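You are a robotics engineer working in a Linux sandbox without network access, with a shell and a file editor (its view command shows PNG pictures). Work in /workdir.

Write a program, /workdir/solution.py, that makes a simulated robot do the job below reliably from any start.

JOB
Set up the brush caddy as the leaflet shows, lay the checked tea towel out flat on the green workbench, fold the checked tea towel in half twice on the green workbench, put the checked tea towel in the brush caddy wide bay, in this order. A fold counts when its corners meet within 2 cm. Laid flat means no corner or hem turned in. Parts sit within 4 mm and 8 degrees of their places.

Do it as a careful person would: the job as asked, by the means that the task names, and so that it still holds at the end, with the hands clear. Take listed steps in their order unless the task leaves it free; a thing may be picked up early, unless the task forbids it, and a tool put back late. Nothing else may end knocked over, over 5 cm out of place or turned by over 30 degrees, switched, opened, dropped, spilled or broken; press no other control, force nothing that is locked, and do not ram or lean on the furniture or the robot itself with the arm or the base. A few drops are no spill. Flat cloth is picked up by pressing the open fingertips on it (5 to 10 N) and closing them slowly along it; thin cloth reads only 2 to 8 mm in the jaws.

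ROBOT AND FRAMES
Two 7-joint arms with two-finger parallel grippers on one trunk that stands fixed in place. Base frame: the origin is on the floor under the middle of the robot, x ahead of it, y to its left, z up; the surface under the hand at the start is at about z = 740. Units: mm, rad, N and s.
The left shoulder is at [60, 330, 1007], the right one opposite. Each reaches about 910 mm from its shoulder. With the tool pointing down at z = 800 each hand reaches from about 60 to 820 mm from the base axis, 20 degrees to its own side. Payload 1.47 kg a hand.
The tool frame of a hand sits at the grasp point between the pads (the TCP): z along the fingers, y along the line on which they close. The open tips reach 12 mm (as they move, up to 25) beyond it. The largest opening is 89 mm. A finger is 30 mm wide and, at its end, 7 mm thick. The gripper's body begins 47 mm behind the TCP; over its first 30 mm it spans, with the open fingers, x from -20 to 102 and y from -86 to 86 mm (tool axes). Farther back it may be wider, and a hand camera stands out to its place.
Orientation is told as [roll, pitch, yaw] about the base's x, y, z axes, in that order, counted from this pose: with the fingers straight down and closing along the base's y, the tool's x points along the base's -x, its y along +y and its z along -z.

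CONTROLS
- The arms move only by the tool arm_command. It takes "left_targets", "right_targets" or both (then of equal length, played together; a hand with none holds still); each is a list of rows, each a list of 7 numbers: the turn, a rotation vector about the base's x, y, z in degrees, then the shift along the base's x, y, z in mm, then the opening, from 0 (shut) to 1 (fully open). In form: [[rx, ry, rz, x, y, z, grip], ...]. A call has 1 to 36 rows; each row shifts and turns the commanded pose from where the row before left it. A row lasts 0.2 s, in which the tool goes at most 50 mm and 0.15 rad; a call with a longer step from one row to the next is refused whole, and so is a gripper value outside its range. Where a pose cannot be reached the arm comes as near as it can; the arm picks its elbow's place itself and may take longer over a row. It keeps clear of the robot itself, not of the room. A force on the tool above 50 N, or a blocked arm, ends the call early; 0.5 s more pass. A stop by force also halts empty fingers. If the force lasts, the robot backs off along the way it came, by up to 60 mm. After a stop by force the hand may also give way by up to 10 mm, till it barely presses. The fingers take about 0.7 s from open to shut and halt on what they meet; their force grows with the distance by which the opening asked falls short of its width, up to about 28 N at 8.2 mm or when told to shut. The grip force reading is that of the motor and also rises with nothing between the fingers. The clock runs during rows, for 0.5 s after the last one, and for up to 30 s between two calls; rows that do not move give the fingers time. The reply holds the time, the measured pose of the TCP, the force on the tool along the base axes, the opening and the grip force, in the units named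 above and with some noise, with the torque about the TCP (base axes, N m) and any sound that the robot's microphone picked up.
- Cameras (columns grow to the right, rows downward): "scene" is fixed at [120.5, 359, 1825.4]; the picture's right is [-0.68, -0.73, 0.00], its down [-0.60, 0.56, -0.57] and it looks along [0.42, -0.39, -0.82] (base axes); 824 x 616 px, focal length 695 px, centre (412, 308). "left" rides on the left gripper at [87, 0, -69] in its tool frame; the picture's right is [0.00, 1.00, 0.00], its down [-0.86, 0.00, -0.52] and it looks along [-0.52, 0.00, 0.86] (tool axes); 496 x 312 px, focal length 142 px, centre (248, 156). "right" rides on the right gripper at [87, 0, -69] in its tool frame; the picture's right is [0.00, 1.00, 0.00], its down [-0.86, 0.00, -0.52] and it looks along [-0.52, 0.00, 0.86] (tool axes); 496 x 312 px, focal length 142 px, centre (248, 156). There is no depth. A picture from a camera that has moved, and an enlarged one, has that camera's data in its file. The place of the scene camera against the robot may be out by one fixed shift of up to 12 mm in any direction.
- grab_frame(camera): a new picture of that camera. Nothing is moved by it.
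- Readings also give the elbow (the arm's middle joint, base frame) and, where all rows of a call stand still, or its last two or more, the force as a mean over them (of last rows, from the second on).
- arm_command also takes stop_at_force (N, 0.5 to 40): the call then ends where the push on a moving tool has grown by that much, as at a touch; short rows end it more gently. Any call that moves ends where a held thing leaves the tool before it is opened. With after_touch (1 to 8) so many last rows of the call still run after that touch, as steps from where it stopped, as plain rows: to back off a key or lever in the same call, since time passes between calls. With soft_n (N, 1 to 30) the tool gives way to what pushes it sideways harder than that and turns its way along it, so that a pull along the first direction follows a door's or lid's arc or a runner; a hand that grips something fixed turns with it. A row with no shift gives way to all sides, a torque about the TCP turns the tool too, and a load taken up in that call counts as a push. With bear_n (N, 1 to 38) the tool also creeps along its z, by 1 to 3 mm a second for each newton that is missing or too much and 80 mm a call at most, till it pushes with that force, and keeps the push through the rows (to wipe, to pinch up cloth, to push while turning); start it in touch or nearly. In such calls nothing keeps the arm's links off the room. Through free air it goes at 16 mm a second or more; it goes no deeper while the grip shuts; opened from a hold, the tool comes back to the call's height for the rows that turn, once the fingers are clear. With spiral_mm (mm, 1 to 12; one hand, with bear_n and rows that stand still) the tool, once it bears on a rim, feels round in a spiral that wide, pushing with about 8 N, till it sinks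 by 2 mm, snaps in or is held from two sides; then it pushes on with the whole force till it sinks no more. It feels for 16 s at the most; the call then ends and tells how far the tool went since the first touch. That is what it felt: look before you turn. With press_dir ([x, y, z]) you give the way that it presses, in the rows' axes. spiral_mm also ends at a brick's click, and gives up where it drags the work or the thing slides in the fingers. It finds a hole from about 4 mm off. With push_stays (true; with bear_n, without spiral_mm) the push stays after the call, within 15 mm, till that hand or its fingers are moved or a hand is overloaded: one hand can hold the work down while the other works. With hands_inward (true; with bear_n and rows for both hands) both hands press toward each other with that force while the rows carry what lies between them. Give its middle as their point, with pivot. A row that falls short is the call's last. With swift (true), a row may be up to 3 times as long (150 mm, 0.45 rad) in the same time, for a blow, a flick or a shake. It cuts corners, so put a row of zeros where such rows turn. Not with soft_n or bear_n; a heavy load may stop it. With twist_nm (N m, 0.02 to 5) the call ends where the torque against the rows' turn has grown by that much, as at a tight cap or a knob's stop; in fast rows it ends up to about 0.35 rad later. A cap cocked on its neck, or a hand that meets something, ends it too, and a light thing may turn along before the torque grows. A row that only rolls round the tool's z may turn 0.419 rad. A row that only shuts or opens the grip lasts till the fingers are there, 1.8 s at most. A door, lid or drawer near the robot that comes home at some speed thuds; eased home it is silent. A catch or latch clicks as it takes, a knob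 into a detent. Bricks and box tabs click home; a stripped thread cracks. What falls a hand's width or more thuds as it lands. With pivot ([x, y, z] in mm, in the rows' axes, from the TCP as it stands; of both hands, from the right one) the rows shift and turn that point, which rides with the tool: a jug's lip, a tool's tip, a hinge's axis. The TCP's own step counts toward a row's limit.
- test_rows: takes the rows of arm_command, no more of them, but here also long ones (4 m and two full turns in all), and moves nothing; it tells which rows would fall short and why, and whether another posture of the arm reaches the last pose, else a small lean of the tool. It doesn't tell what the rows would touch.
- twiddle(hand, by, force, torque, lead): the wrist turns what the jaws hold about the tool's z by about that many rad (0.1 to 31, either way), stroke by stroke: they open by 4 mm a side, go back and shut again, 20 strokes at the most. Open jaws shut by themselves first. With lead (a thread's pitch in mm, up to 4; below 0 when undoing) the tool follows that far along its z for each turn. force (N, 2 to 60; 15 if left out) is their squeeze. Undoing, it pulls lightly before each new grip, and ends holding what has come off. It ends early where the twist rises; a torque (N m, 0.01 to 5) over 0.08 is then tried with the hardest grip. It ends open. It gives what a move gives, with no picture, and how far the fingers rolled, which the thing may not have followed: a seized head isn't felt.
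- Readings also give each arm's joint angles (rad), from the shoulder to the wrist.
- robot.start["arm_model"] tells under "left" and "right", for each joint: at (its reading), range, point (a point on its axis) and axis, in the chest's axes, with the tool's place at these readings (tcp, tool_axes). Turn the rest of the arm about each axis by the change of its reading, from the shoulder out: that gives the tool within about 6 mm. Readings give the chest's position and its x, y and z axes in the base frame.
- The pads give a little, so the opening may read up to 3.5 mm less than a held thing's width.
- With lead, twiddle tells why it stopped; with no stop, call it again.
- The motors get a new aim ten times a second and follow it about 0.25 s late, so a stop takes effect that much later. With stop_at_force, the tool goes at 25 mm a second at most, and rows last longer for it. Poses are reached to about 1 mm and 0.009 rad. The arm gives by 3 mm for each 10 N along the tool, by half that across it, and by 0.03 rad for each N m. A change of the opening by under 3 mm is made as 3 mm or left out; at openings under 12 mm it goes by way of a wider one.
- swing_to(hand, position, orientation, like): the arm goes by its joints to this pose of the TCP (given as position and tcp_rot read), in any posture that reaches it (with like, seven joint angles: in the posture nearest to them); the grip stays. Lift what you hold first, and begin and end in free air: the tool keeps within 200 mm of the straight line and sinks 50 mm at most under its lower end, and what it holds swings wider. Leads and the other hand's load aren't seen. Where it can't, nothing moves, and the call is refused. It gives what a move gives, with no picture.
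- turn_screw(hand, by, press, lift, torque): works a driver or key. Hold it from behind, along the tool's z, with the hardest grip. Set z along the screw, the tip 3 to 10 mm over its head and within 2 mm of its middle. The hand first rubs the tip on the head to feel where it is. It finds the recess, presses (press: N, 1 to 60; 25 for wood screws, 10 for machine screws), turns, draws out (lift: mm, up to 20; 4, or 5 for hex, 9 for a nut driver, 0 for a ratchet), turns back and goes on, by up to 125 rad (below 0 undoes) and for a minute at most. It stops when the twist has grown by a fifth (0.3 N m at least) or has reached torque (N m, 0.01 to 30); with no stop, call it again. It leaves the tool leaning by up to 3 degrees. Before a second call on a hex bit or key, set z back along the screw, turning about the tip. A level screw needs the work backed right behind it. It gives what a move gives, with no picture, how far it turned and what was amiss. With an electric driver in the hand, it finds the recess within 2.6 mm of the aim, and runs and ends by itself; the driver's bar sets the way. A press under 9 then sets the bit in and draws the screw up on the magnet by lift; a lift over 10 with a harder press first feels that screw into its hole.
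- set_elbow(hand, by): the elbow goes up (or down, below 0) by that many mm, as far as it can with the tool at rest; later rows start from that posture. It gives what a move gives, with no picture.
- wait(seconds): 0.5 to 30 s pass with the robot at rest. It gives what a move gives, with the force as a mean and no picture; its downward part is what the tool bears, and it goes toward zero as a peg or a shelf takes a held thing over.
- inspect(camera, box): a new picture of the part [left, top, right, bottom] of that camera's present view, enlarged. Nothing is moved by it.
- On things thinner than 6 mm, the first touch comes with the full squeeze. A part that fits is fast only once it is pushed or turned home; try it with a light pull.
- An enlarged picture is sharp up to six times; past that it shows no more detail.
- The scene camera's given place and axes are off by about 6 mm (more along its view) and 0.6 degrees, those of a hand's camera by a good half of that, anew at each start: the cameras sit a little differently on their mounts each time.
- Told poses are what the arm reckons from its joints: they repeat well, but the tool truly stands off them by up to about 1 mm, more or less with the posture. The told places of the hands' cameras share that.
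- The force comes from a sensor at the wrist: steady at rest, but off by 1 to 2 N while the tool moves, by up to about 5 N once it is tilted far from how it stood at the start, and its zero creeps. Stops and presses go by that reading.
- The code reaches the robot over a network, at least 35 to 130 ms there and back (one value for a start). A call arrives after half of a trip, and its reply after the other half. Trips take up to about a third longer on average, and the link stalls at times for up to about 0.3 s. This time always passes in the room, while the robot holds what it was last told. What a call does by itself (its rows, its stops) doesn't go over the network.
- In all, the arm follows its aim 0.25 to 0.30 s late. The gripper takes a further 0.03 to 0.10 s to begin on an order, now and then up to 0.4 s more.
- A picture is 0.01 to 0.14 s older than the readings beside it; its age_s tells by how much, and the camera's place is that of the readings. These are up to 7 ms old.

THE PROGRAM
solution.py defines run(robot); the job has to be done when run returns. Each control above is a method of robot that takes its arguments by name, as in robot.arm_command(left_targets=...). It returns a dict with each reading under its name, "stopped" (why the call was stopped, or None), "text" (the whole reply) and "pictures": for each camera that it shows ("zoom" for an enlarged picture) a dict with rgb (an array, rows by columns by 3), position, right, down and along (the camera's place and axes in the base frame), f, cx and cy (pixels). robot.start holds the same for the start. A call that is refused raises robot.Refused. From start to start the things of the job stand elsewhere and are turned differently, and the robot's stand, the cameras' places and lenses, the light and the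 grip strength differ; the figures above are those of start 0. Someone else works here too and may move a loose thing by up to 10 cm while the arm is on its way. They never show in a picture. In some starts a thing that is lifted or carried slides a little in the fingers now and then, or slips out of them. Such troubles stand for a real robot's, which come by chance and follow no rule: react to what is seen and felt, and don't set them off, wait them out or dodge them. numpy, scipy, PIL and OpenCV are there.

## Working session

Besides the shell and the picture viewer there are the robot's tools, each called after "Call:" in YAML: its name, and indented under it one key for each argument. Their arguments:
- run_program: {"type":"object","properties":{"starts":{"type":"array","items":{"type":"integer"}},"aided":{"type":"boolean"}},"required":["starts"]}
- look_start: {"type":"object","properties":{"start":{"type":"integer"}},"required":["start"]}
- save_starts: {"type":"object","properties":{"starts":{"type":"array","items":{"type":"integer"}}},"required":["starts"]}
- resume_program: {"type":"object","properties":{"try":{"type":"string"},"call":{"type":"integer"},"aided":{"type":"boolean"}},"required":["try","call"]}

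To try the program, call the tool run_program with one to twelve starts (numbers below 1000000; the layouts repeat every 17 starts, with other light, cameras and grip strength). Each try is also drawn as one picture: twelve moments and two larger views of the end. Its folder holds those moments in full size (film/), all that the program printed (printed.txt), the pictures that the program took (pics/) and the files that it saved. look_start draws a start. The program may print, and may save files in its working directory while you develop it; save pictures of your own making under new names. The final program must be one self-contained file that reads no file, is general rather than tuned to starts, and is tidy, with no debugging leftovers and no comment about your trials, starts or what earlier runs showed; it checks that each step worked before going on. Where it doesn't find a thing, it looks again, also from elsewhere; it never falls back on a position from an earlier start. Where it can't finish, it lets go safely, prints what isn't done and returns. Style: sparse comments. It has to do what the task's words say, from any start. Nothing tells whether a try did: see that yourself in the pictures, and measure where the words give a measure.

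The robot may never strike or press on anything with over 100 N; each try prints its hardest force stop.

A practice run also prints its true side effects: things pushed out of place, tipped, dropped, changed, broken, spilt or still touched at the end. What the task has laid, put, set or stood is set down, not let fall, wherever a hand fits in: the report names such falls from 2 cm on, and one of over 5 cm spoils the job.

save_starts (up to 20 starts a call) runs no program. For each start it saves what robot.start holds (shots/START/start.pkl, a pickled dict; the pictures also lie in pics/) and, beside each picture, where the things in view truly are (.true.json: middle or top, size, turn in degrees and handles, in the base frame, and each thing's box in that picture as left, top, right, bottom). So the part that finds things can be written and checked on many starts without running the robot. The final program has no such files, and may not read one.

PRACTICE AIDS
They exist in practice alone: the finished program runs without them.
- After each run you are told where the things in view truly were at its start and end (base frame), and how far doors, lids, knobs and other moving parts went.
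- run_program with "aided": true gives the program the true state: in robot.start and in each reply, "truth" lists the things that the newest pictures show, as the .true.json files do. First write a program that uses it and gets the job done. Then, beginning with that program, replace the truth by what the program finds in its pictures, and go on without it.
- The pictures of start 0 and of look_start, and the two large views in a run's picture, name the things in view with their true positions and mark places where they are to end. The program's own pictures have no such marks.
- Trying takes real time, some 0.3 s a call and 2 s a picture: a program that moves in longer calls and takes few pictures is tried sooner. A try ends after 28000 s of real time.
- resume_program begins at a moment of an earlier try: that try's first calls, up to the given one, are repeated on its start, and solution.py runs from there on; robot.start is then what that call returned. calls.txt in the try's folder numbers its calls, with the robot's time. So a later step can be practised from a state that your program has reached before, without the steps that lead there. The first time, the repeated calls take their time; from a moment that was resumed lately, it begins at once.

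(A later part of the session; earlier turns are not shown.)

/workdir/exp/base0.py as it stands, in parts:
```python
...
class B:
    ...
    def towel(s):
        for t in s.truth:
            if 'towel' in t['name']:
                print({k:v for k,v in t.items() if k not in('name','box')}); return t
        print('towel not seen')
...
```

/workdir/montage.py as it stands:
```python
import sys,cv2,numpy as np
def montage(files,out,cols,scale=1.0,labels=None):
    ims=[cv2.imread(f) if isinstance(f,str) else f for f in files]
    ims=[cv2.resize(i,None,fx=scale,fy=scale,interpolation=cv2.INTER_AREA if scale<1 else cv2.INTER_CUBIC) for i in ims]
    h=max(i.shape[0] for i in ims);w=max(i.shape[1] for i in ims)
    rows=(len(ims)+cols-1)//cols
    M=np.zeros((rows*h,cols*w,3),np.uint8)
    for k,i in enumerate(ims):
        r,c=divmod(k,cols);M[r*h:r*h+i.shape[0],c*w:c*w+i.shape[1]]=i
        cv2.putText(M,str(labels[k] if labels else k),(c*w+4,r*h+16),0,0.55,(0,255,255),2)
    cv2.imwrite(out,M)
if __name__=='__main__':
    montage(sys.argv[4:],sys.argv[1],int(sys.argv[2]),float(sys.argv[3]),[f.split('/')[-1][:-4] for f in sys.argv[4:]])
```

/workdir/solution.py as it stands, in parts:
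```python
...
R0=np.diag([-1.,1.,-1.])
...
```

```bash
cd /workdir; for d in $(ls -d runs/* | tail -3); do echo $d; cat $d/printed.txt | sed -e "s/'corners.*top_z/top_z/" | cut -c1-220 | tail -n +4; done; ls $d/pics | grep png
```

```text
runs/004_start11
{'centre': [485.0, -482.0, 761.0], top_z': 795.0, 'own_corners': [[488.0, -373.0, 741.0], [442.0, -456.0, 741.0], [450.0, -579.0, 742.0], [487.0, -431.0, 774.0]], 'lies_open': 0.2}
0 [ 487.39472462 -394.9916721 ] -91.57655005518373
right 5 clk 5.9 real 1.2 [487.5, -395.6, 900.8] [-0.002, 0.003, -1.608] F [0.4, -0.4, 0.0] open 40.0 0.0 None []
right 4 clk 7.3 real 1.7 [487.5, -395.0, 775.1] [-0.002, 0.002, -1.604] F [0.3, 0.1, 0.3] open 40.0 0.1 None []
pic right real 0.7
right 1 clk 8.8 real 4.2 [488.1, -394.1, 766.6] [-0.002, 0.002, -1.604] F [0.0, 0.1, 1.3] open 40.3 0.3 stopped in row 1 (right hand): the force on the tool changed by as much as was asked; the commanded pose now lies on
right 13 clk 12.5 real 10.2 [488.2, -394.2, 767.2] [-0.002, -0.004, -1.6] F [-0.8, -0.1, 7.3] open 10.7 27.9 None []
pic right real 1.1
right 3 clk 13.9 real 4.2 [486.4, -394.6, 847.7] [-0.004, -0.002, -1.599] F [0.5, 0.1, 0.0] open 10.7 27.8 None []
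pic right real 0.7
right 5 clk 15.7 real 5.5 [450.2, -449.9, 1000.2] [-0.002, -0.002, -1.6] F [0.4, 0.1, 0.1] open 10.7 27.4 None []
pic scene real 1.2
{'centre': [460.0, -489.0, 810.0], top_z': 983.0, 'own_corners': [[454.0, -428.0, 969.0], [455.0, -428.0, 741.0], [469.0, -615.0, 742.0], [562.0, -433.0, 749.0]], 'lies_open': 0.24}
right 7 clk 17.9 real 5.5 [450.2, -450.4, 1250.0] [-0.004, -0.002, -1.6] F [-0.1, -0.2, -0.7] open 10.7 28.1 None []
pic scene real 1.1
{'centre': [442.0, -470.0, 1043.0], top_z': 1233.0, 'own_corners': [[454.0, -428.0, 1220.0], [488.0, -511.0, 966.0], [446.0, -383.0, 899.0], [498.0, -522.0, 973.0]], 'lies_open': 0.11}
pic scene real 1.2
{'centre': [445.0, -474.0, 1043.0], top_z': 1233.0, 'own_corners': [[454.0, -428.0, 1220.0], [503.0, -496.0, 967.0], [416.0, -395.0, 896.0], [518.0, -502.0, 975.0]], 'lies_open': 0.11}
pic scene real 1.2
pic right real 0.7
runs/004_start6
{'centre': [468.0, -423.0, 764.0], top_z': 809.0, 'own_corners': [[427.0, -321.0, 741.0], [417.0, -426.0, 741.0], [457.0, -519.0, 741.0], [458.0, -352.0, 766.0]], 'lies_open': 0.18}
0 [ 435.20508738 -341.4126564 ] -68.10180719436102
right 3 clk 5.4 real 1.1 [434.9, -341.6, 900.8] [-0.006, -0.003, -1.196] F [0.1, -0.3, -0.1] open 40.3 0.0 None []
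right 4 clk 7.0 real 2.6 [435.3, -341.4, 774.7] [-0.005, -0.004, -1.192] F [0.3, -0.3, -0.5] open 40.3 0.0 None []
pic right real 0.8
right 1 clk 8.5 real 3.3 [435.4, -341.5, 766.2] [-0.007, -0.005, -1.194] F [0.0, 0.1, 1.5] open 40.3 0.2 stopped in row 1 (right hand): the force on the tool changed by as much as was asked; the commanded pose now lies o
right 13 clk 13.6 real 13.8 [436.4, -341.2, 766.6] [-0.005, -0.004, -1.196] F [-2.3, -0.7, 10.2] open 2.3 28.0 None []
pic right real 1.1
right 3 clk 15.0 real 5.9 [433.7, -341.2, 847.2] [-0.005, 0.0, -1.194] F [0.4, 0.0, -0.1] open 2.3 28.7 None []
pic right real 0.7
right 5 clk 16.9 real 6.4 [451.1, -450.2, 1000.9] [-0.007, 0.0, -1.194] F [0.0, 0.4, -0.5] open 2.3 28.3 None []
pic scene real 1.3
{'centre': [486.0, -473.0, 854.0], top_z': 1001.0, 'own_corners': [[447.0, -438.0, 954.0], [458.0, -422.0, 829.0], [454.0, -508.0, 741.0], [455.0, -408.0, 771.0]], 'lies_open': 0.13}
right 7 clk 19.1 real 6.0 [449.2, -450.4, 1249.2] [-0.005, 0.0, -1.193] F [0.2, -0.1, -0.2] open 2.3 28.0 None []
pic scene real 1.2
{'centre': [470.0, -479.0, 1089.0], top_z': 1250.0, 'own_corners': [[445.0, -439.0, 1203.0], [529.0, -475.0, 1073.0], [453.0, -502.0, 885.0], [534.0, -463.0, 1017.0]], 'lies_open': 0.09}
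pic scene real 1.5
{'centre': [468.0, -478.0, 1088.0], top_z': 1250.0, 'own_corners': [[444.0, -439.0, 1203.0], [528.0, -479.0, 1073.0], [445.0, -497.0, 885.0], [535.0, -469.0, 1017.0]], 'lies_open': 0.09}
pic scene real 1.0
pic right real 0.8
runs/004_start9
{'centre': [446.0, -494.0, 761.0], top_z': 797.0, 'own_corners': [[427.0, -380.0, 741.0], [399.0, -489.0, 741.0], [426.0, -610.0, 741.0], [469.0, -442.0, 744.0]], 'lies_open': 0.21}
0 [ 430.61677772 -401.70066632] -80.53767779197437
right 4 clk 5.1 real 1.3 [430.2, -402.4, 899.8] [0.002, 0.002, -1.405] F [0.3, 0.1, 0.2] open 40.1 0.0 None []
right 4 clk 7.0 real 3.3 [431.4, -401.9, 774.9] [0.0, 0.005, -1.402] F [0.2, -0.2, 0.6] open 40.1 0.0 None []
pic right real 0.6
right 1 clk 8.5 real 4.2 [431.9, -402.1, 767.2] [0.0, 0.003, -1.402] F [0.4, -0.1, 1.8] open 40.1 0.1 stopped in row 1 (right hand): the force on the tool changed by as much as was asked; the commanded pose now lies on t
right 13 clk 13.1 real 14.0 [431.4, -402.1, 767.3] [-0.003, 0.002, -1.405] F [-1.7, 0.4, 6.9] open 2.4 27.7 None []
pic right real 0.9
right 3 clk 14.5 real 5.1 [430.0, -401.8, 848.2] [0.003, 0.007, -1.405] F [0.1, -0.1, -0.3] open 2.4 28.2 None []
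pic right real 0.6
right 5 clk 16.1 real 6.6 [450.2, -449.6, 1000.5] [0.001, 0.005, -1.401] F [0.4, 0.2, -0.5] open 2.4 28.0 None []
pic scene real 1.0
{'centre': [455.0, -495.0, 833.0], top_z': 1001.0, 'own_corners': [[443.0, -416.0, 970.0], [437.0, -452.0, 741.0], [439.0, -607.0, 741.0], [453.0, -416.0, 777.0]], 'lies_open': 0.22}
right 7 clk 18.4 real 6.4 [450.2, -450.0, 1249.4] [0.002, 0.007, -1.402] F [-0.4, 0.7, 0.1] open 2.4 28.3 None []
pic scene real 1.0
{'centre': [450.0, -481.0, 1070.0], top_z': 1250.0, 'own_corners': [[443.0, -417.0, 1219.0], [478.0, -524.0, 982.0], [430.0, -498.0, 879.0], [433.0, -437.0, 1024.0]], 'lies_open': 0.11}
pic scene real 1.0
{'centre': [450.0, -480.0, 1070.0], top_z': 1250.0, 'own_corners': [[443.0, -417.0, 1219.0], [466.0, -529.0, 982.0], [421.0, -497.0, 878.0], [441.0, -429.0, 1024.0]], 'lies_open': 0.1}
pic scene real 1.2
pic right real 0.7
000_left.png
000_right.png
000_scene.png
003_scene.png
006_right.png
010_right.png
012_right.png
014_scene.png
016_scene.png
018_scene.png
019_zoom.png
020_right.png
```

```bash
cd /workdir; python3 montage.py tmp/a.png 3 0.8 runs/004_start*/pics/019_zoom.png runs/004_start*/pics/014_scene.png;  python3 montage.py tmp/b.png 4 0.9 $(for s in 9 6 11; do ls runs/004_start$s/pics/0{06,10,12,20}_right.png; done)
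```

```text
(no output)
```

View /workdir/tmp/a.png

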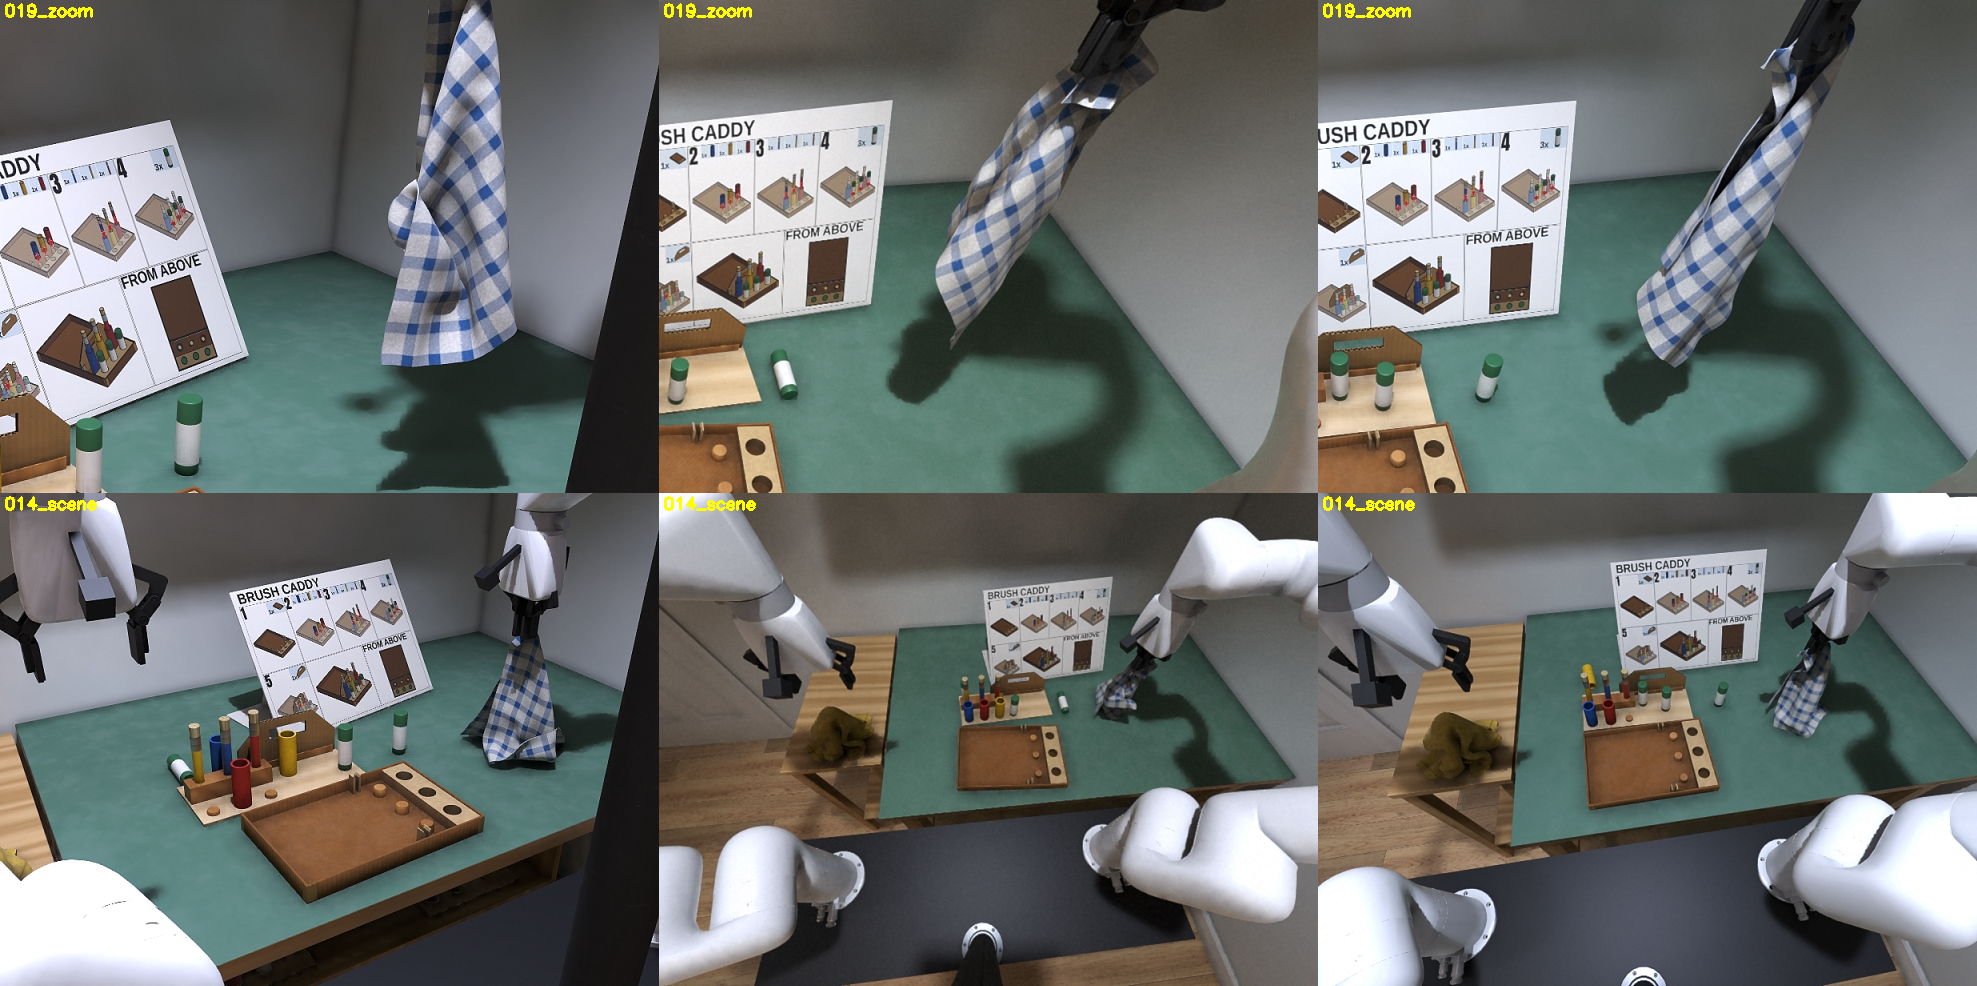

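View /workdir/tmp/b.png

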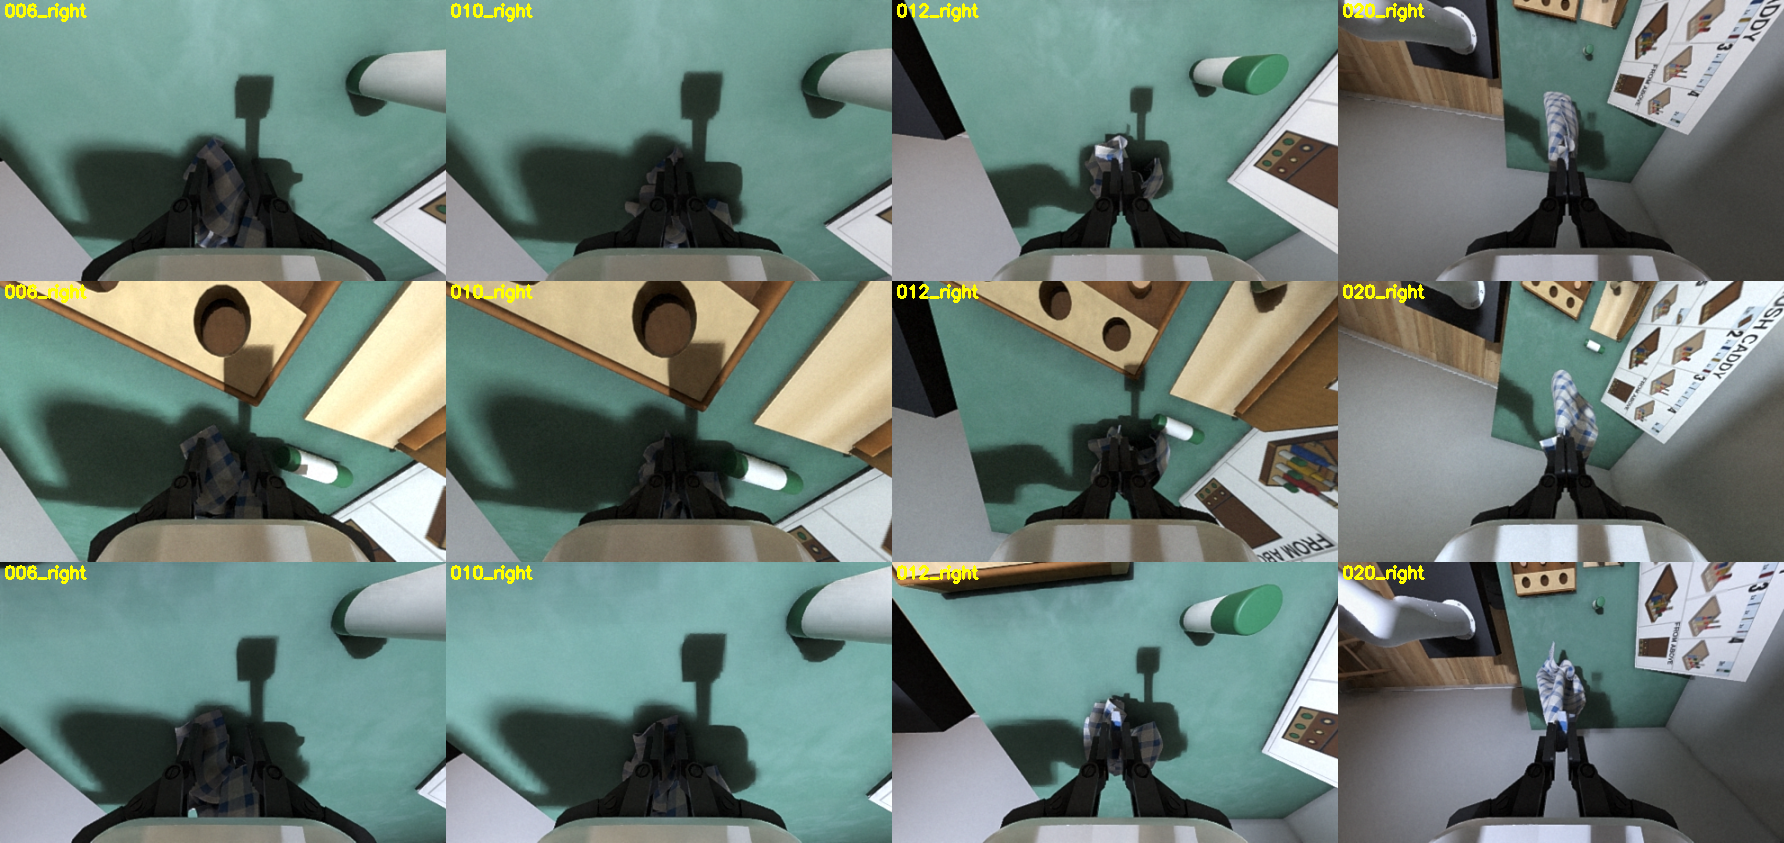

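```bash
cd /workdir; cat > src/00_head.py <<'E'
"""Sets up the brush caddy, then spreads, folds and stows the tea towel. Units: mm, degrees, N."""
import cv2
import numpy as np
from scipy import ndimage
from scipy.optimize import least_squares
from scipy.spatial.transform import Rotation

UP = np.array([0.0, 0.0, 1.0])
TOOL_DOWN = np.diag([-1.0, 1.0, -1.0])


class Failed(Exception):
    """A step that did not work."""


def norm(v):
    return float(np.linalg.norm(v))


def unit(v):
    v = np.asarray(v, float)
    return v / max(norm(v), 1e-9)


def at(xy, z):
    return np.array([xy[0], xy[1], z], float)


def heading(v):
    return float(np.degrees(np.arctan2(v[1], v[0])))


def direction(angle):
    return np.array([np.cos(np.radians(angle)), np.sin(np.radians(angle))])


def perp(v):
    return np.array([-v[1], v[0]])


def wrap(angle, period=360.0):
    return (angle + period / 2) % period - period / 2


def turn(axis, angle):
    return cv2.Rodrigues(unit(axis) * np.radians(angle))[0]


def rotvec(R):
    return Rotation.from_matrix(R).as_rotvec()


def tool(yaw, pitch=0.0, roll=0.0):
    """Fingers down, the camera behind them as seen along yaw; pitch swings the tips forward, roll to the left."""
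    return turn(UP, yaw) @ turn([0, 1, 0], -pitch) @ turn([1, 0, 0], roll) @ TOOL_DOWN


def split_pose(R):
    """An orientation as a lean of the fingers from the vertical (rotation vector) and a yaw."""
    axis = np.cross(-UP, R[:, 2])
    lean = unit(axis) * np.arctan2(norm(axis), -R[2, 2])
    return lean, heading(-(cv2.Rodrigues(-lean)[0] @ R)[:, 0])


def join_pose(lean, yaw):
    return cv2.Rodrigues(np.asarray(lean, float))[0] @ tool(yaw)


E
cat > src/10_kin.py <<'E'
# ---------------------------------------------------------------- kinematics

class Chain:
    """Forward and inverse kinematics of one arm, in the base frame."""

    def __init__(self, start, side):
        model = start["arm_model"][side]
        axes, origin = np.array(start["chest axes"]).T, np.array(start["chest position"])
        self.zero = np.array(model["at"])
        self.low, self.high = np.array(model["range"]).T
        self.points = np.array(model["point"]) @ axes.T + origin
        self.axes = np.array([unit(a) for a in model["axis"]]) @ axes.T
        self.tcp = axes @ np.array(model["tcp"]) + origin
        self.frame = axes @ np.array(model["tool_axes"]).T
        self.shoulder = self.points[0]
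        self.sign = np.sign(self.axes[0][2])

    def forward(self, q):
        R, t = np.eye(3), np.zeros(3)
        points, axes = np.zeros((7, 3)), np.zeros((7, 3))
        for i in range(7):
            points[i], axes[i] = R @ self.points[i] + t, R @ self.axes[i]
            step = cv2.Rodrigues(axes[i] * (q[i] - self.zero[i]))[0]
            R, t = step @ R, step @ (t - points[i]) + points[i]
        return R @ self.tcp + t, R @ self.frame, points, axes

    def track(self, q, p, R, rounds=40):
        """Joint angles near q for a pose, with the elbow kept up; None if it is out of reach."""
        q = np.array(q, float)
        for n in range(rounds):
            now, frame, points, axes = self.forward(q)
            error = np.r_[(p - now) / 300, cv2.Rodrigues(R @ frame.T)[0].ravel()]
            if n > 2 and norm(error) < 0.003:
                return q
            J = np.vstack([np.cross(axes, now - points).T / 300, axes.T])
            inverse = J.T @ np.linalg.inv(J @ J.T + 1e-3 * np.eye(6))
            step = inverse @ error
            if n < 6:
                step -= (np.eye(7) - inverse @ J)[:, 2] * 0.4 * q[2]
            q += step * min(1.0, 0.4 / max(np.abs(step).max(), 1e-9))
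        return None

    def slack(self, q):
        """How far the nearest joint is from its limit, or the elbow from straight (rad)."""
        return float(min((q - self.low).min(), (self.high - q).min(), q[3] - 0.5))

    def solve(self, p, R):
        """The elbow-up posture for a pose, or None."""
        q = np.array([self.sign * np.radians(heading(p - self.shoulder)), 0.0, 0, 1.7, 0, 1.2, 0])
        frame = self.forward(q)[1]
        lean, yaw = split_pose(R)
        q[6] -= self.sign * np.radians(wrap(yaw - split_pose(frame)[1]))
        q = self.track(q, p, R, 60)
        if q is None:
            return None
        q[[4, 6]] = wrap(q[[4, 6]], 2 * np.pi)
        return q if self.slack(q) > 0.03 else None


E
cat > t_kin.py <<'E'
exec(open('src/00_head.py').read()+open('src/10_kin.py').read())
import pickle,time
s=pickle.load(open('shots/0/start.pkl','rb'))
R=Chain(s,'right');L=Chain(s,'left')
print(R.forward([0.309, -0.248, -0.108, 2.258, -0.03, 1.129, -2.927])[:2], R.sign,L.sign)
t=time.time()
for yaw in (0,-30,-90,-180,90,30):
    print(yaw,np.round(R.solve(np.array([450,-254,980.]),tool(yaw)),2) if R.solve(np.array([450,-254,980.]),tool(yaw)) is not None else None, L.solve(np.array([450,100,980.]),tool(yaw)))
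print(time.time()-t)
print(tool(0,30)[:,2],tool(0,0,30)[:,2])
for z in (765,900,1050):
  for pitch in (0,15,30,45,60,80):
    best=None
    for r in range(600,920,5):
        p=at(L.shoulder[:2]+r*direction(-70),z)
        q=L.solve(p,turn(tool(-70,pitch)[:,2],90)@tool(-70,pitch))
        if q is not None: best=(r,np.round(q,2),np.round(L.forward(q)[2][[3,4],2]))
    print(z,pitch,best)
E
python3 t_kin.py
```

```text
(array([ 451.44595487, -253.95201196,  981.3176708 ]), array([[-9.99994527e-01, -2.94762065e-03,  1.58675194e-03],
       [-2.94816402e-03,  9.99995810e-01, -3.15069841e-04],
       [-1.58593634e-03, -3.19775991e-04, -9.99998776e-01]])) 1.0 -1.0
0 [ 0.19 -0.25 -0.    2.26 -0.    1.13 -2.95] [ 5.32957279e-01 -6.26743332e-02  1.93969560e-04  2.07426857e+00
  1.84534370e-05  1.13011489e+00 -2.60895379e+00]
-30 [ 0.19 -0.25 -0.    2.26 -0.    1.13 -2.43] None
-90 [ 0.19 -0.25 -0.    2.26 -0.    1.13 -1.38] [ 5.32899099e-01 -6.27150418e-02  1.65955422e-04  2.07431335e+00
  1.68679310e-05  1.13011068e+00  2.10334972e+00]
-180 [ 0.19 -0.25 -0.    2.26 -0.    1.13  0.19] [ 5.32880870e-01 -6.25853257e-02  1.57139667e-04  2.07417069e+00
  1.63942421e-05  1.13012394e+00  5.32526575e-01]
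90 [ 0.19 -0.25 -0.    2.26 -0.    1.13  1.76] [ 5.32939050e-01 -6.25446212e-02  1.85148259e-04  2.07412591e+00
  1.79757973e-05  1.13012815e+00 -1.03818429e+00]
30 [ 0.19 -0.25 -0.    2.26 -0.    1.13  2.81] [ 5.32962148e-01 -6.26257650e-02  1.96299105e-04  2.07421515e+00
  1.85913746e-05  1.13011986e+00 -2.08534788e+00]
0.013826847076416016
[ 0.5        0.        -0.8660254] [ 0.         0.5       -0.8660254]
765 0 (720, array([ 1.22,  1.24,  0.  ,  0.66, -0.  ,  1.23,  1.57]), array([1052., 1012.]))
765 15 (785, array([ 1.22,  1.36,  0.  ,  0.53, -0.  ,  0.99,  1.57]), array([1018.,  984.]))
765 30 (830, array([ 1.22,  1.36,  0.  ,  0.65, -0.  ,  0.61,  1.57]), array([1016.,  941.]))
765 45 (860, array([ 1.22,  1.44,  0.  ,  0.67, -0.  ,  0.25,  1.57]), array([993., 886.]))
765 60 (870, array([ 1.22,  1.57, -0.  ,  0.62,  0.  , -0.09,  1.57]), array([956., 823.]))
765 80 (840, array([ 1.22,  1.71,  0.  ,  0.62, -0.  , -0.59,  1.57]), array([914., 733.]))
900 0 (705, array([ 1.22,  1.04,  0.  ,  0.64, -0.  ,  1.45,  1.57]), array([1109., 1147.]))
900 15 (775, array([ 1.22,  1.13,  0.  ,  0.56, -0.  ,  1.18,  1.57]), array([1084., 1118.]))
900 30 (830, array([ 1.22,  1.15,  0.  ,  0.65, -0.  ,  0.82,  1.57]), array([1078., 1076.]))
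900 45 (875, array([ 1.22,  1.28,  0.  ,  0.57, -0.  ,  0.5 ,  1.57]), array([1041., 1021.]))
900 60 (895, array([ 1.22,  1.35, -0.  ,  0.62,  0.  ,  0.12,  1.57]), array([1019.,  958.]))
900 80 (885, array([ 1.22,  1.47,  0.  ,  0.66,  0.  , -0.38,  1.57]), array([984., 868.]))
1050 0 (655, array([ 1.22,  0.85,  0.  ,  0.55, -0.  ,  1.74,  1.57]), array([1161., 1297.]))
1050 15 (730, array([ 1.22,  0.91,  0.  ,  0.53, -0.  ,  1.44,  1.57]), array([1147., 1268.]))
1050 30 (795, array([ 1.22,  0.9 ,  0.  ,  0.67, -0.  ,  1.05,  1.57]), array([1148., 1225.]))
1050 45 (855, array([ 1.22,  1.06,  0.  ,  0.55, -0.  ,  0.75,  1.57]), array([1105., 1170.]))
1050 60 (890, array([ 1.22,  1.13,  0.  ,  0.59, -0.  ,  0.37,  1.57]), array([1084., 1107.]))
1050 80 (900, array([ 1.22,  1.24, -0.  ,  0.66,  0.  , -0.15,  1.57]), array([1054., 1018.]))
```

```bash
cd /workdir; cat > src/20_motion.py <<'E'
# ---------------------------------------------------------------- motion

class Hand:
    """One arm with its gripper and camera."""

    def __init__(self, rig, side):
        self.rig, self.side = rig, side
        self.chain = Chain(rig.reply, side)
        self.grip = FULL_OPENING if self.opening > 85 else self.opening
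        self.grip = 0.0 if self.read("grip_force") > 15 else self.grip  # DEV
        self.mount = Mount()

    def read(self, name):
        return self.rig.reply[f"{self.side}_{name}"]

    @property
    def p(self):
        return np.array(self.read("position"), float)

    @property
    def R(self):
        return Rotation.from_euler("xyz", self.read("tcp_rot")).as_matrix() @ TOOL_DOWN

    @property
    def q(self):
        return np.array(self.read("joint angles"), float)

    @property
    def opening(self):
        return float(self.read("opening"))

    @property
    def force(self):
        return np.array(self.rig.reply.get(f"{self.side}_mean force", self.read("wrist_force")), float)

    def bearing(self, p):
        return heading(np.asarray(p)[:2] - self.chain.shoulder[:2])

    def reaches(self, p, R):
        return self.chain.solve(np.asarray(p, float), R) is not None

    def leg(self, start, end, q, speed, spin):
        """Poses along a straight line, turning the way round that the wrist allows."""
        (p0, R0), (p1, R1) = start, end
        (lean0, yaw0), (lean1, yaw1) = split_pose(R0), split_pose(R1)
        short = wrap(yaw1 - yaw0)
        best = None
        for swing in (short, short - np.copysign(360, short)):
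            angle = abs(swing) + np.degrees(norm(lean1 - lean0))
            n = max(1, int(np.ceil(max(norm(p1 - p0) / speed, angle / spin) - 1e-6)))
            poses = [(p0 + (p1 - p0) * s, join_pose(lean0 + (lean1 - lean0) * s, yaw0 + swing * s))
                     for s in np.arange(1, n + 1) / n]
            now, slack = q, 1.0
            for pose in poses:
                after = self.chain.track(now, *pose)
                now = now if after is None else after
                slack = min(slack, np.pi - 0.09 - np.abs(now[[4, 6]]).max())
            if best is None or slack > max(best[0] + 0.05, -0.02):
                best = slack, poses, now
            if slack > -0.02:
                break
        return best[1], best[2]

    def rows(self, *stops, speed=45.0, spin=8.0, grip=None):
        """Rows through the stops: points, or (point, orientation) pairs."""
        if grip is not None:
            self.grip = grip
        poses, q = [(self.p, self.R)], self.q
        for stop in stops:
            p, R = stop if isinstance(stop, tuple) else (stop, poses[-1][1])
            more, q = self.leg(poses[-1], (np.asarray(p, float), R), q, speed, spin)
            poses += more
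        return [self.row(b[0] - a[0], np.degrees(rotvec(b[1] @ a[1].T))) for a, b in zip(poses, poses[1:])]

    def row(self, shift=(0, 0, 0), spin=(0, 0, 0)):
        return [*map(float, spin), *map(float, shift), float(np.clip(self.grip / FULL_OPENING, 0, 1))]

    def play(self, rows, **options):
        return self.rig.play({self: rows}, **options)

    def move(self, *stops, speed=45.0, spin=8.0, grip=None, **options):
        return self.play(self.rows(*stops, speed=speed, spin=spin, grip=grip), **options)

    def shift(self, by, speed=45.0, **options):
        n = max(1, int(np.ceil(norm(by) / speed)))
        return self.play([self.row(np.asarray(by, float) / n)] * n, **options)

    def grip_rows(self, opening, steps=1):
        rows = []
        for self.grip in np.linspace(min(self.grip, self.opening) if opening < self.grip else self.opening,
                                     opening, steps + 1)[1:]:
            rows.append(self.row())
        return rows

    def set_grip(self, opening, steps=1):
        return self.play(self.grip_rows(opening, steps) + [self.row()])

    def picture(self, box=None):
        return self.rig.picture(self.side, box)


class Rig:
    """The robot with its latest readings."""

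    def __init__(self, robot):
        self.robot, self.reply = robot, robot.start
        self.left, self.right = Hand(self, "left"), Hand(self, "right")
        self.hands = {"left": self.left, "right": self.right}

    def play(self, rows, **options):
        """Plays the rows of one or both hands; returns why they were cut short, if they were."""
        n = max(len(r) for r in rows.values())
        rows = {hand: r + [hand.row()] * (n - len(r)) for hand, r in rows.items()}
        for i in range(0, n, 36):
            self.reply = self.robot.arm_command(**{f"{h.side}_targets": r[i:i + 36] for h, r in rows.items()}, **options)
            log_reply(self.reply, rows, options)  # DEV
            if self.reply["stopped"]:
                return self.reply["stopped"]
        return None

    def wait(self, seconds=0.5):
        self.reply = self.robot.wait(seconds=seconds)

    def picture(self, camera, box=None):
        if box is None:
            reply = self.robot.grab_frame(camera=camera)
        else:
            reply = self.robot.inspect(camera=camera, box=[int(b) for b in box])
        data = reply["pictures"][camera if box is None else "zoom"]
        note_truth(reply, data, camera, self)  # DEV
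        return View(data, self.hands[camera].mount if camera in self.hands else None)


E
cat > src/05_view.py <<'E'
# ---------------------------------------------------------------- cameras

class Mount:
    """How a hand camera truly sits, against what is told: a turn and a shift in its own axes."""

    def __init__(self):
        self.error = np.zeros(6)


class View:
    """A picture with the geometry of its camera."""

    def __init__(self, data, mount=None):
        self.rgb = np.ascontiguousarray(data["rgb"])
        self.height, self.width = self.rgb.shape[:2]
        self.f, self.centre = float(data["f"]), np.array([data["cx"], data["cy"]], float) - 0.5
        u, _, vt = np.linalg.svd(np.array([data["right"], data["down"], data["along"]], float).T)
        self.told = np.array(data["position"], float), u @ vt
        self.mount = mount or Mount()

    @property
    def eye(self):
        return self.told[0] + self.told[1] @ self.mount.error[3:]

    @property
    def axes(self):
        return self.told[1] @ cv2.Rodrigues(self.mount.error[:3])[0]

    def project(self, points):
        local = (np.asarray(points, float) - self.eye) @ self.axes
        return self.centre + self.f * local[..., :2] / np.maximum(local[..., 2:], 1.0)

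    def rays(self, pixels):
        flat = (np.asarray(pixels, float) - self.centre) / self.f
        return np.concatenate([flat, np.ones_like(flat[..., :1])], -1) @ self.axes.T

    def on_level(self, pixels, z):
        rays = self.rays(pixels)
        return self.eye + rays * ((z - self.eye[2]) / np.minimum(rays[..., 2:], -1e-6))

    def inside(self, pixels, margin=0.0):
        u, v = pixels[..., 0], pixels[..., 1]
        return (u >= margin) & (v >= margin) & (u <= self.width - 1 - margin) & (v <= self.height - 1 - margin)


E
sed -i 's/^TOOL_DOWN = .*/&\nFULL_OPENING = 88.8/' src/00_head.py
cat > src/01_dev.py <<'E'
import time, pickle, json  # DEV
T0 = time.time()  # DEV
LOG = open("log.txt", "a")  # DEV
TRUTH = {}  # DEV
COUNT = [0]  # DEV
def log(*a):  # DEV
    print(*[np.round(x, 1).tolist() if isinstance(x, np.ndarray) else (round(x, 2) if isinstance(x, float) else x) for x in a], file=LOG, flush=True)  # DEV
def log_reply(r, rows, options):  # DEV
    extra = [l for l in r["text"].split("\n") if not l.startswith(("left_", "right_", "chest", "clock", "head")) and "joints allow" not in l]  # DEV
    for h in rows:  # DEV
        s = h.side  # DEV
        log("   .", r["clock"], "rt%d" % (time.time() - T0), s[0], len(rows[h]), r[s + "_position"], "y%.0f" % split_pose(h.R)[1], "F", r[s + "_wrist_force"], "g", r[s + "_opening"], r[s + "_grip_force"], options or "", " | ".join(extra)[:300])  # DEV
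def note_truth(reply, data, camera, rig):  # DEV
    COUNT[0] += 1  # DEV
    if "truth" in reply:  # DEV
        TRUTH["all"] = reply["truth"]  # DEV
        for t in reply["truth"]: TRUTH[t["name"]] = t  # DEV
    with open("views.pkl", "ab") as f:  # DEV
        pickle.dump(dict(n=COUNT[0], camera=camera, data={k: v for k, v in data.items() if k != "rgb"}, truth=reply.get("truth"), clock=rig.reply["clock"], tag=TRUTH.get("tag"), mount=rig.hands[camera].mount.error.copy() if camera in rig.hands else None, state={k: v for k, v in rig.reply.items() if k.startswith(("left_", "right_"))}), f)  # DEV
E
cat > exp/t1.py <<'E'
def top_view(hand, xy, yaw=-90, h=420, half=330):
    R=tool(yaw,-31.3+8)
    eye=at(xy,740+h)
    p=eye-R@np.array([87,0,-69.])
    hand.move((p,R))
    v=View(hand.rig.robot.start['pictures'][hand.side])
    r=141.6*half/h
    cy=156-141.6*np.tan(np.radians(8))
    return hand.picture([248-r,cy-r*0.629,248+r,cy+r*0.629])
def pinch(hand,p,yaw,z=740,op=36):
    R=tool(yaw)
    hand.move((at(p,880),R),at(p,z+34),grip=op)
    hand.shift([0,0,-20],stop_at_force=2.5)
    hand.play([hand.row()]*2+hand.grip_rows(0,6)+[hand.row()],bear_n=6)
def towel():
    t=TRUTH['checked tea towel']; log('TOWEL',t['own_corners'],t['lies_open'],t['top_z']); return np.array(t['own_corners']),np.array(t['centre'])
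def run(robot):
    rig=Rig(robot); R,L=rig.right,rig.left
    L.move(np.array([350,250,1100.]))
    rig.picture('scene')
    x0=TRUTH['green workbench']['top'][0]-395; y0=TRUTH['green workbench']['top'][1]-595
    C,ctr=towel()
    mid=np.array([x0+210,y0+300])
    top_view(R,ctr[:2])
    for step,k in enumerate([2,0,1,3]):
        C,ctr=towel()
        d=unit(ctr[:2]-C[k,:2]); p=C[k,:2]+d*20
        pinch(R,p,wrap(heading(d)+180,180)-180 if abs(wrap(heading(d)-R.bearing(p)))<20 else heading(d))
        R.move(at(p,850),(at(mid,1220),tool(-90)))
        R.play([R.row([0,45,0]),R.row([0,-45,0])]*2+[R.row()]*2)
        rig.picture('scene'); towel()
        s=1 if step%2==0 else -1
        a=mid+[0,s*130]; b=mid-[0,s*200]
        R.move(at(a,1170),at(b,775),speed=35)
        R.set_grip(40)
        R.move(at(b,900))
        top_view(R,mid); towel()
E
cat > build.py <<'E'
import sys,glob
dev='--final' not in sys.argv
extra=[a for a in sys.argv[1:] if not a.startswith('--')]
text=''.join(open(f).read() for f in sorted(glob.glob('/workdir/src/*.py'))+extra)
if not dev: text=''.join(l for l in text.splitlines(True) if not l.rstrip().endswith('# DEV'))
compile(text,'solution.py','exec')
open('/workdir/solution.py','w').write(text.rstrip()+'\n')
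print(len(text.splitlines()),'lines')
E
python3 build.py exp/t1.py
```

```text
362 lines
```

Call:
run_program:
  starts: [9,3,2,8]
  aided: true

```text
start 9: the program ran to its end; ended at 101 s after 48 calls; force stops 0; side effects: none; picture: runs/005_start9/film.png
truly, at the start (base frame, mm): brush caddy middle [355.0, -79.0, 760.0], turned -90.0 degrees; caddy handle middle [583.0, -126.0, 791.0], turned -91.0 degrees; red tube middle [497.0, 2.0, 783.0], turned -91.0 degrees; red stencil brush middle [550.0, -49.0, 811.0], turned -91.0 degrees; paste stick middle [544.0, -93.0, 787.0], turned -36.0 degrees; yellow tube middle [659.0, 51.0, 754.0], turned 97.0 degrees; yellow stencil brush middle [552.0, 51.0, 811.0], turned -91.0 degrees; paste stick middle [516.0, -152.0, 787.0], turned -177.0 degrees; blue tube middle [498.0, 52.0, 783.0], turned -91.0 degrees; blue stencil brush middle [551.0, 1.0, 811.0], turned -91.0 degrees; paste stick middle [513.0, -305.0, 781.0], turned 42.0 degrees; checked tea towel middle [446.0, -494.0, 761.0], its own corners [[427.0, -380.0, 741.0], [399.0, -489.0, 741.0], [426.0, -610.0, 741.0], [469.0, -442.0, 744.0]], 21% lying open; green workbench top [598.0, -348.0, 740.0], turned -90.0 degrees; brush caddy wide bay top [354.0, -24.0, 748.0], turned -90.0 degrees; brush board middle [536.0, -74.0, 758.0], turned -91.0 degrees; small yellow t-shirt middle [469.0, 387.0, 772.0], its own corners (two of the hem, then the upper outer ends) [[378.0, 357.0, 746.0], [465.0, 349.0, 742.0], [543.0, 316.0, 743.0], [437.0, 482.0, 741.0]], the middle of its top edge [558.0, 433.0, 747.0], 23% lying open
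truly, at the end (base frame, mm): brush caddy middle [355.0, -79.0, 760.0], turned -90.0 degrees; caddy handle middle [583.0, -126.0, 791.0], turned -91.0 degrees; red tube middle [497.0, 2.0, 783.0], turned -91.0 degrees; red stencil brush middle [550.0, -49.0, 811.0], turned -91.0 degrees; paste stick middle [544.0, -93.0, 787.0], turned -36.0 degrees; yellow tube middle [659.0, 51.0, 754.0], turned 97.0 degrees; yellow stencil brush middle [552.0, 51.0, 811.0], turned -91.0 degrees; paste stick middle [516.0, -152.0, 787.0], turned -177.0 degrees; blue tube middle [498.0, 52.0, 783.0], turned -91.0 degrees; blue stencil brush middle [551.0, 1.0, 811.0], turned -91.0 degrees; paste stick middle [513.0, -305.0, 781.0], turned 42.0 degrees; checked tea towel middle [426.0, -580.0, 754.0], its own corners [[391.0, -629.0, 743.0], [461.0, -630.0, 741.0], [468.0, -430.0, 741.0], [411.0, -421.0, 751.0]], 35% lying open; green workbench top [598.0, -348.0, 740.0], turned -90.0 degrees; brush caddy wide bay top [354.0, -24.0, 748.0], turned -90.0 degrees; small yellow t-shirt middle [469.0, 387.0, 772.0], its own corners (two of the hem, then the upper outer ends) [[378.0, 357.0, 746.0], [465.0, 349.0, 742.0], [543.0, 316.0, 743.0], [437.0, 482.0, 741.0]], the middle of its top edge [558.0, 433.0, 747.0], 23% lying open

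start 3: the program ran to its end; ended at 101 s after 48 calls; force stops 0; side effects: none; picture: runs/005_start3/film.png
truly, at the start (base frame, mm): brush caddy middle [335.0, -114.0, 760.0], turned -89.0 degrees; caddy handle middle [578.0, -140.0, 791.0], turned -93.0 degrees; red tube middle [496.0, -10.0, 783.0], turned -93.0 degrees; red stencil brush middle [548.0, -62.0, 811.0], turned -93.0 degrees; paste stick middle [597.0, 36.0, 787.0], turned 62.0 degrees; yellow tube middle [494.0, -60.0, 783.0], turned -93.0 degrees; yellow stencil brush middle [552.0, 38.0, 811.0], turned -93.0 degrees; paste stick middle [533.0, -120.0, 787.0], turned 26.0 degrees; blue tube middle [533.0, -229.0, 783.0], turned 145.0 degrees; blue stencil brush middle [550.0, -12.0, 811.0], turned -93.0 degrees; paste stick middle [473.0, -302.0, 781.0], turned 68.0 degrees; checked tea towel middle [395.0, -482.0, 762.0], its own corners [[369.0, -366.0, 741.0], [351.0, -477.0, 741.0], [389.0, -580.0, 741.0], [406.0, -409.0, 747.0]], 18% lying open; green workbench top [598.0, -348.0, 740.0], turned -90.0 degrees; brush caddy wide bay top [334.0, -59.0, 748.0], turned -89.0 degrees; brush board middle [533.0, -86.0, 758.0], turned -93.0 degrees; small yellow t-shirt middle [469.0, 387.0, 772.0], its own corners (two of the hem, then the upper outer ends) [[378.0, 357.0, 746.0], [465.0, 349.0, 742.0], [543.0, 316.0, 743.0], [437.0, 482.0, 741.0]], the middle of its top edge [558.0, 433.0, 747.0], 23% lying open
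truly, at the end (base frame, mm): brush caddy middle [335.0, -114.0, 760.0], turned -89.0 degrees; caddy handle middle [578.0, -140.0, 791.0], turned -93.0 degrees; red tube middle [496.0, -10.0, 783.0], turned -93.0 degrees; red stencil brush middle [548.0, -62.0, 811.0], turned -93.0 degrees; paste stick middle [597.0, 36.0, 787.0], turned 62.0 degrees; yellow tube middle [494.0, -60.0, 783.0], turned -93.0 degrees; yellow stencil brush middle [552.0, 38.0, 811.0], turned -93.0 degrees; paste stick middle [533.0, -120.0, 787.0], turned 26.0 degrees; blue tube middle [533.0, -229.0, 783.0], turned 145.0 degrees; blue stencil brush middle [550.0, -12.0, 811.0], turned -93.0 degrees; paste stick middle [473.0, -302.0, 781.0], turned 68.0 degrees; checked tea towel middle [421.0, -757.0, 752.0], its own corners [[380.0, -600.0, 741.0], [409.0, -655.0, 742.0], [430.0, -741.0, 743.0], [417.0, -805.0, 742.0]], 28% lying open; green workbench top [598.0, -348.0, 740.0], turned -90.0 degrees; brush caddy wide bay top [334.0, -59.0, 748.0], turned -89.0 degrees; small yellow t-shirt middle [469.0, 387.0, 772.0], its own corners (two of the hem, then the upper outer ends) [[378.0, 357.0, 746.0], [465.0, 349.0, 742.0], [543.0, 316.0, 743.0], [437.0, 482.0, 741.0]], the middle of its top edge [558.0, 433.0, 747.0], 23% lying open

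start 2: the program ran to its end; ended at 97 s after 48 calls; force stops 0; side effects: none; picture: runs/005_start2/film.png
truly, at the start (base frame, mm): brush caddy middle [332.0, -84.0, 760.0], turned -94.0 degrees; caddy handle middle [583.0, -126.0, 791.0], turned -88.0 degrees; red tube middle [491.0, -3.0, 783.0], turned -88.0 degrees; red stencil brush middle [546.0, -51.0, 811.0], turned -88.0 degrees; paste stick middle [515.0, -102.0, 787.0], turned -134.0 degrees; yellow tube middle [492.0, -53.0, 783.0], turned -88.0 degrees; yellow stencil brush middle [543.0, 49.0, 811.0], turned -88.0 degrees; paste stick middle [506.0, -157.0, 787.0], turned -88.0 degrees; blue tube middle [647.0, 35.0, 754.0], turned -89.0 degrees; blue stencil brush middle [545.0, -1.0, 811.0], turned -88.0 degrees; paste stick middle [473.0, -315.0, 781.0], turned -117.0 degrees; checked tea towel middle [397.0, -476.0, 761.0], its own corners [[375.0, -360.0, 741.0], [356.0, -478.0, 741.0], [386.0, -593.0, 741.0], [409.0, -405.0, 761.0]], 20% lying open; green workbench top [598.0, -348.0, 740.0], turned -90.0 degrees; brush caddy wide bay top [336.0, -29.0, 748.0], turned -94.0 degrees; caddy leaflet middle [734.0, -432.0, 873.0], turned -86.0 degrees; brush board middle [533.0, -76.0, 758.0], turned -88.0 degrees
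truly, at the end (base frame, mm): brush caddy middle [332.0, -84.0, 760.0], turned -94.0 degrees; caddy handle middle [583.0, -126.0, 791.0], turned -88.0 degrees; red tube middle [491.0, -3.0, 783.0], turned -88.0 degrees; red stencil brush middle [546.0, -51.0, 811.0], turned -88.0 degrees; paste stick middle [515.0, -102.0, 787.0], turned -134.0 degrees; yellow tube middle [492.0, -53.0, 783.0], turned -88.0 degrees; yellow stencil brush middle [543.0, 49.0, 811.0], turned -88.0 degrees; paste stick middle [506.0, -157.0, 787.0], turned -88.0 degrees; blue tube middle [647.0, 35.0, 754.0], turned -89.0 degrees; blue stencil brush middle [545.0, -1.0, 811.0], turned -88.0 degrees; paste stick middle [473.0, -315.0, 781.0], turned -117.0 degrees; checked tea towel middle [389.0, -631.0, 754.0], its own corners [[375.0, -612.0, 742.0], [338.0, -814.0, 744.0], [361.0, -673.0, 755.0], [411.0, -423.0, 746.0]], 36% lying open; green workbench top [598.0, -348.0, 740.0], turned -90.0 degrees; brush caddy wide bay top [336.0, -29.0, 748.0], turned -94.0 degrees; small yellow t-shirt middle [469.0, 387.0, 772.0], its own corners (two of the hem, then the upper outer ends) [[378.0, 357.0, 746.0], [465.0, 349.0, 742.0], [543.0, 316.0, 743.0], [437.0, 482.0, 741.0]], the middle of its top edge [558.0, 433.0, 747.0], 23% lying open

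start 8: the program ran to its end; ended at 108 s after 48 calls; force stops 0; side effects: none; picture: runs/005_start8/film.png
truly, at the start (base frame, mm): brush caddy middle [382.0, -82.0, 760.0], turned -86.0 degrees; caddy handle middle [631.0, -110.0, 791.0], turned -90.0 degrees; red tube middle [543.0, 17.0, 783.0], turned -90.0 degrees; red stencil brush middle [597.0, -33.0, 811.0], turned -90.0 degrees; paste stick middle [589.0, -85.0, 787.0], turned 156.0 degrees; yellow tube middle [543.0, -33.0, 783.0], turned -90.0 degrees; yellow stencil brush middle [597.0, 67.0, 811.0], turned -90.0 degrees; paste stick middle [553.0, -138.0, 787.0], turned -90.0 degrees; blue tube middle [703.0, 74.0, 754.0], turned -96.0 degrees; blue stencil brush middle [597.0, 17.0, 811.0], turned -90.0 degrees; paste stick middle [567.0, -261.0, 781.0], turned 5.0 degrees; checked tea towel middle [468.0, -439.0, 761.0], its own corners [[432.0, -319.0, 741.0], [421.0, -436.0, 741.0], [453.0, -550.0, 741.0], [480.0, -382.0, 742.0]], 20% lying open; green workbench top [648.0, -298.0, 740.0], turned -90.0 degrees; brush caddy wide bay top [379.0, -27.0, 748.0], turned -86.0 degrees; small yellow t-shirt middle [519.0, 437.0, 772.0], its own corners (two of the hem, then the upper outer ends) [[428.0, 407.0, 746.0], [515.0, 399.0, 742.0], [593.0, 366.0, 743.0], [487.0, 532.0, 741.0]], the middle of its top edge [608.0, 483.0, 747.0], 23% lying open; brush board middle [583.0, -58.0, 758.0], turned -90.0 degrees
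truly, at the end (base frame, mm): brush caddy middle [382.0, -82.0, 760.0], turned -86.0 degrees; caddy handle middle [631.0, -110.0, 791.0], turned -90.0 degrees; red tube middle [543.0, 17.0, 783.0], turned -90.0 degrees; red stencil brush middle [597.0, -33.0, 811.0], turned -90.0 degrees; paste stick middle [589.0, -85.0, 787.0], turned 156.0 degrees; yellow tube middle [543.0, -33.0, 783.0], turned -90.0 degrees; yellow stencil brush middle [597.0, 67.0, 811.0], turned -90.0 degrees; paste stick middle [553.0, -138.0, 787.0], turned -90.0 degrees; blue tube middle [703.0, 74.0, 754.0], turned -96.0 degrees; blue stencil brush middle [597.0, 17.0, 811.0], turned -90.0 degrees; paste stick middle [567.0, -261.0, 781.0], turned 5.0 degrees; checked tea towel middle [461.0, -581.0, 752.0], its own corners [[474.0, -625.0, 760.0], [452.0, -761.0, 741.0], [445.0, -597.0, 741.0], [456.0, -370.0, 743.0]], 49% lying open; green workbench top [648.0, -298.0, 740.0], turned -90.0 degrees; brush caddy wide bay top [379.0, -27.0, 748.0], turned -86.0 degrees; small yellow t-shirt middle [519.0, 437.0, 772.0], its own corners (two of the hem, then the upper outer ends) [[428.0, 407.0, 746.0], [515.0, 399.0, 742.0], [593.0, 366.0, 743.0], [487.0, 532.0, 741.0]], the middle of its top edge [608.0, 483.0, 747.0], 23% lying open
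```

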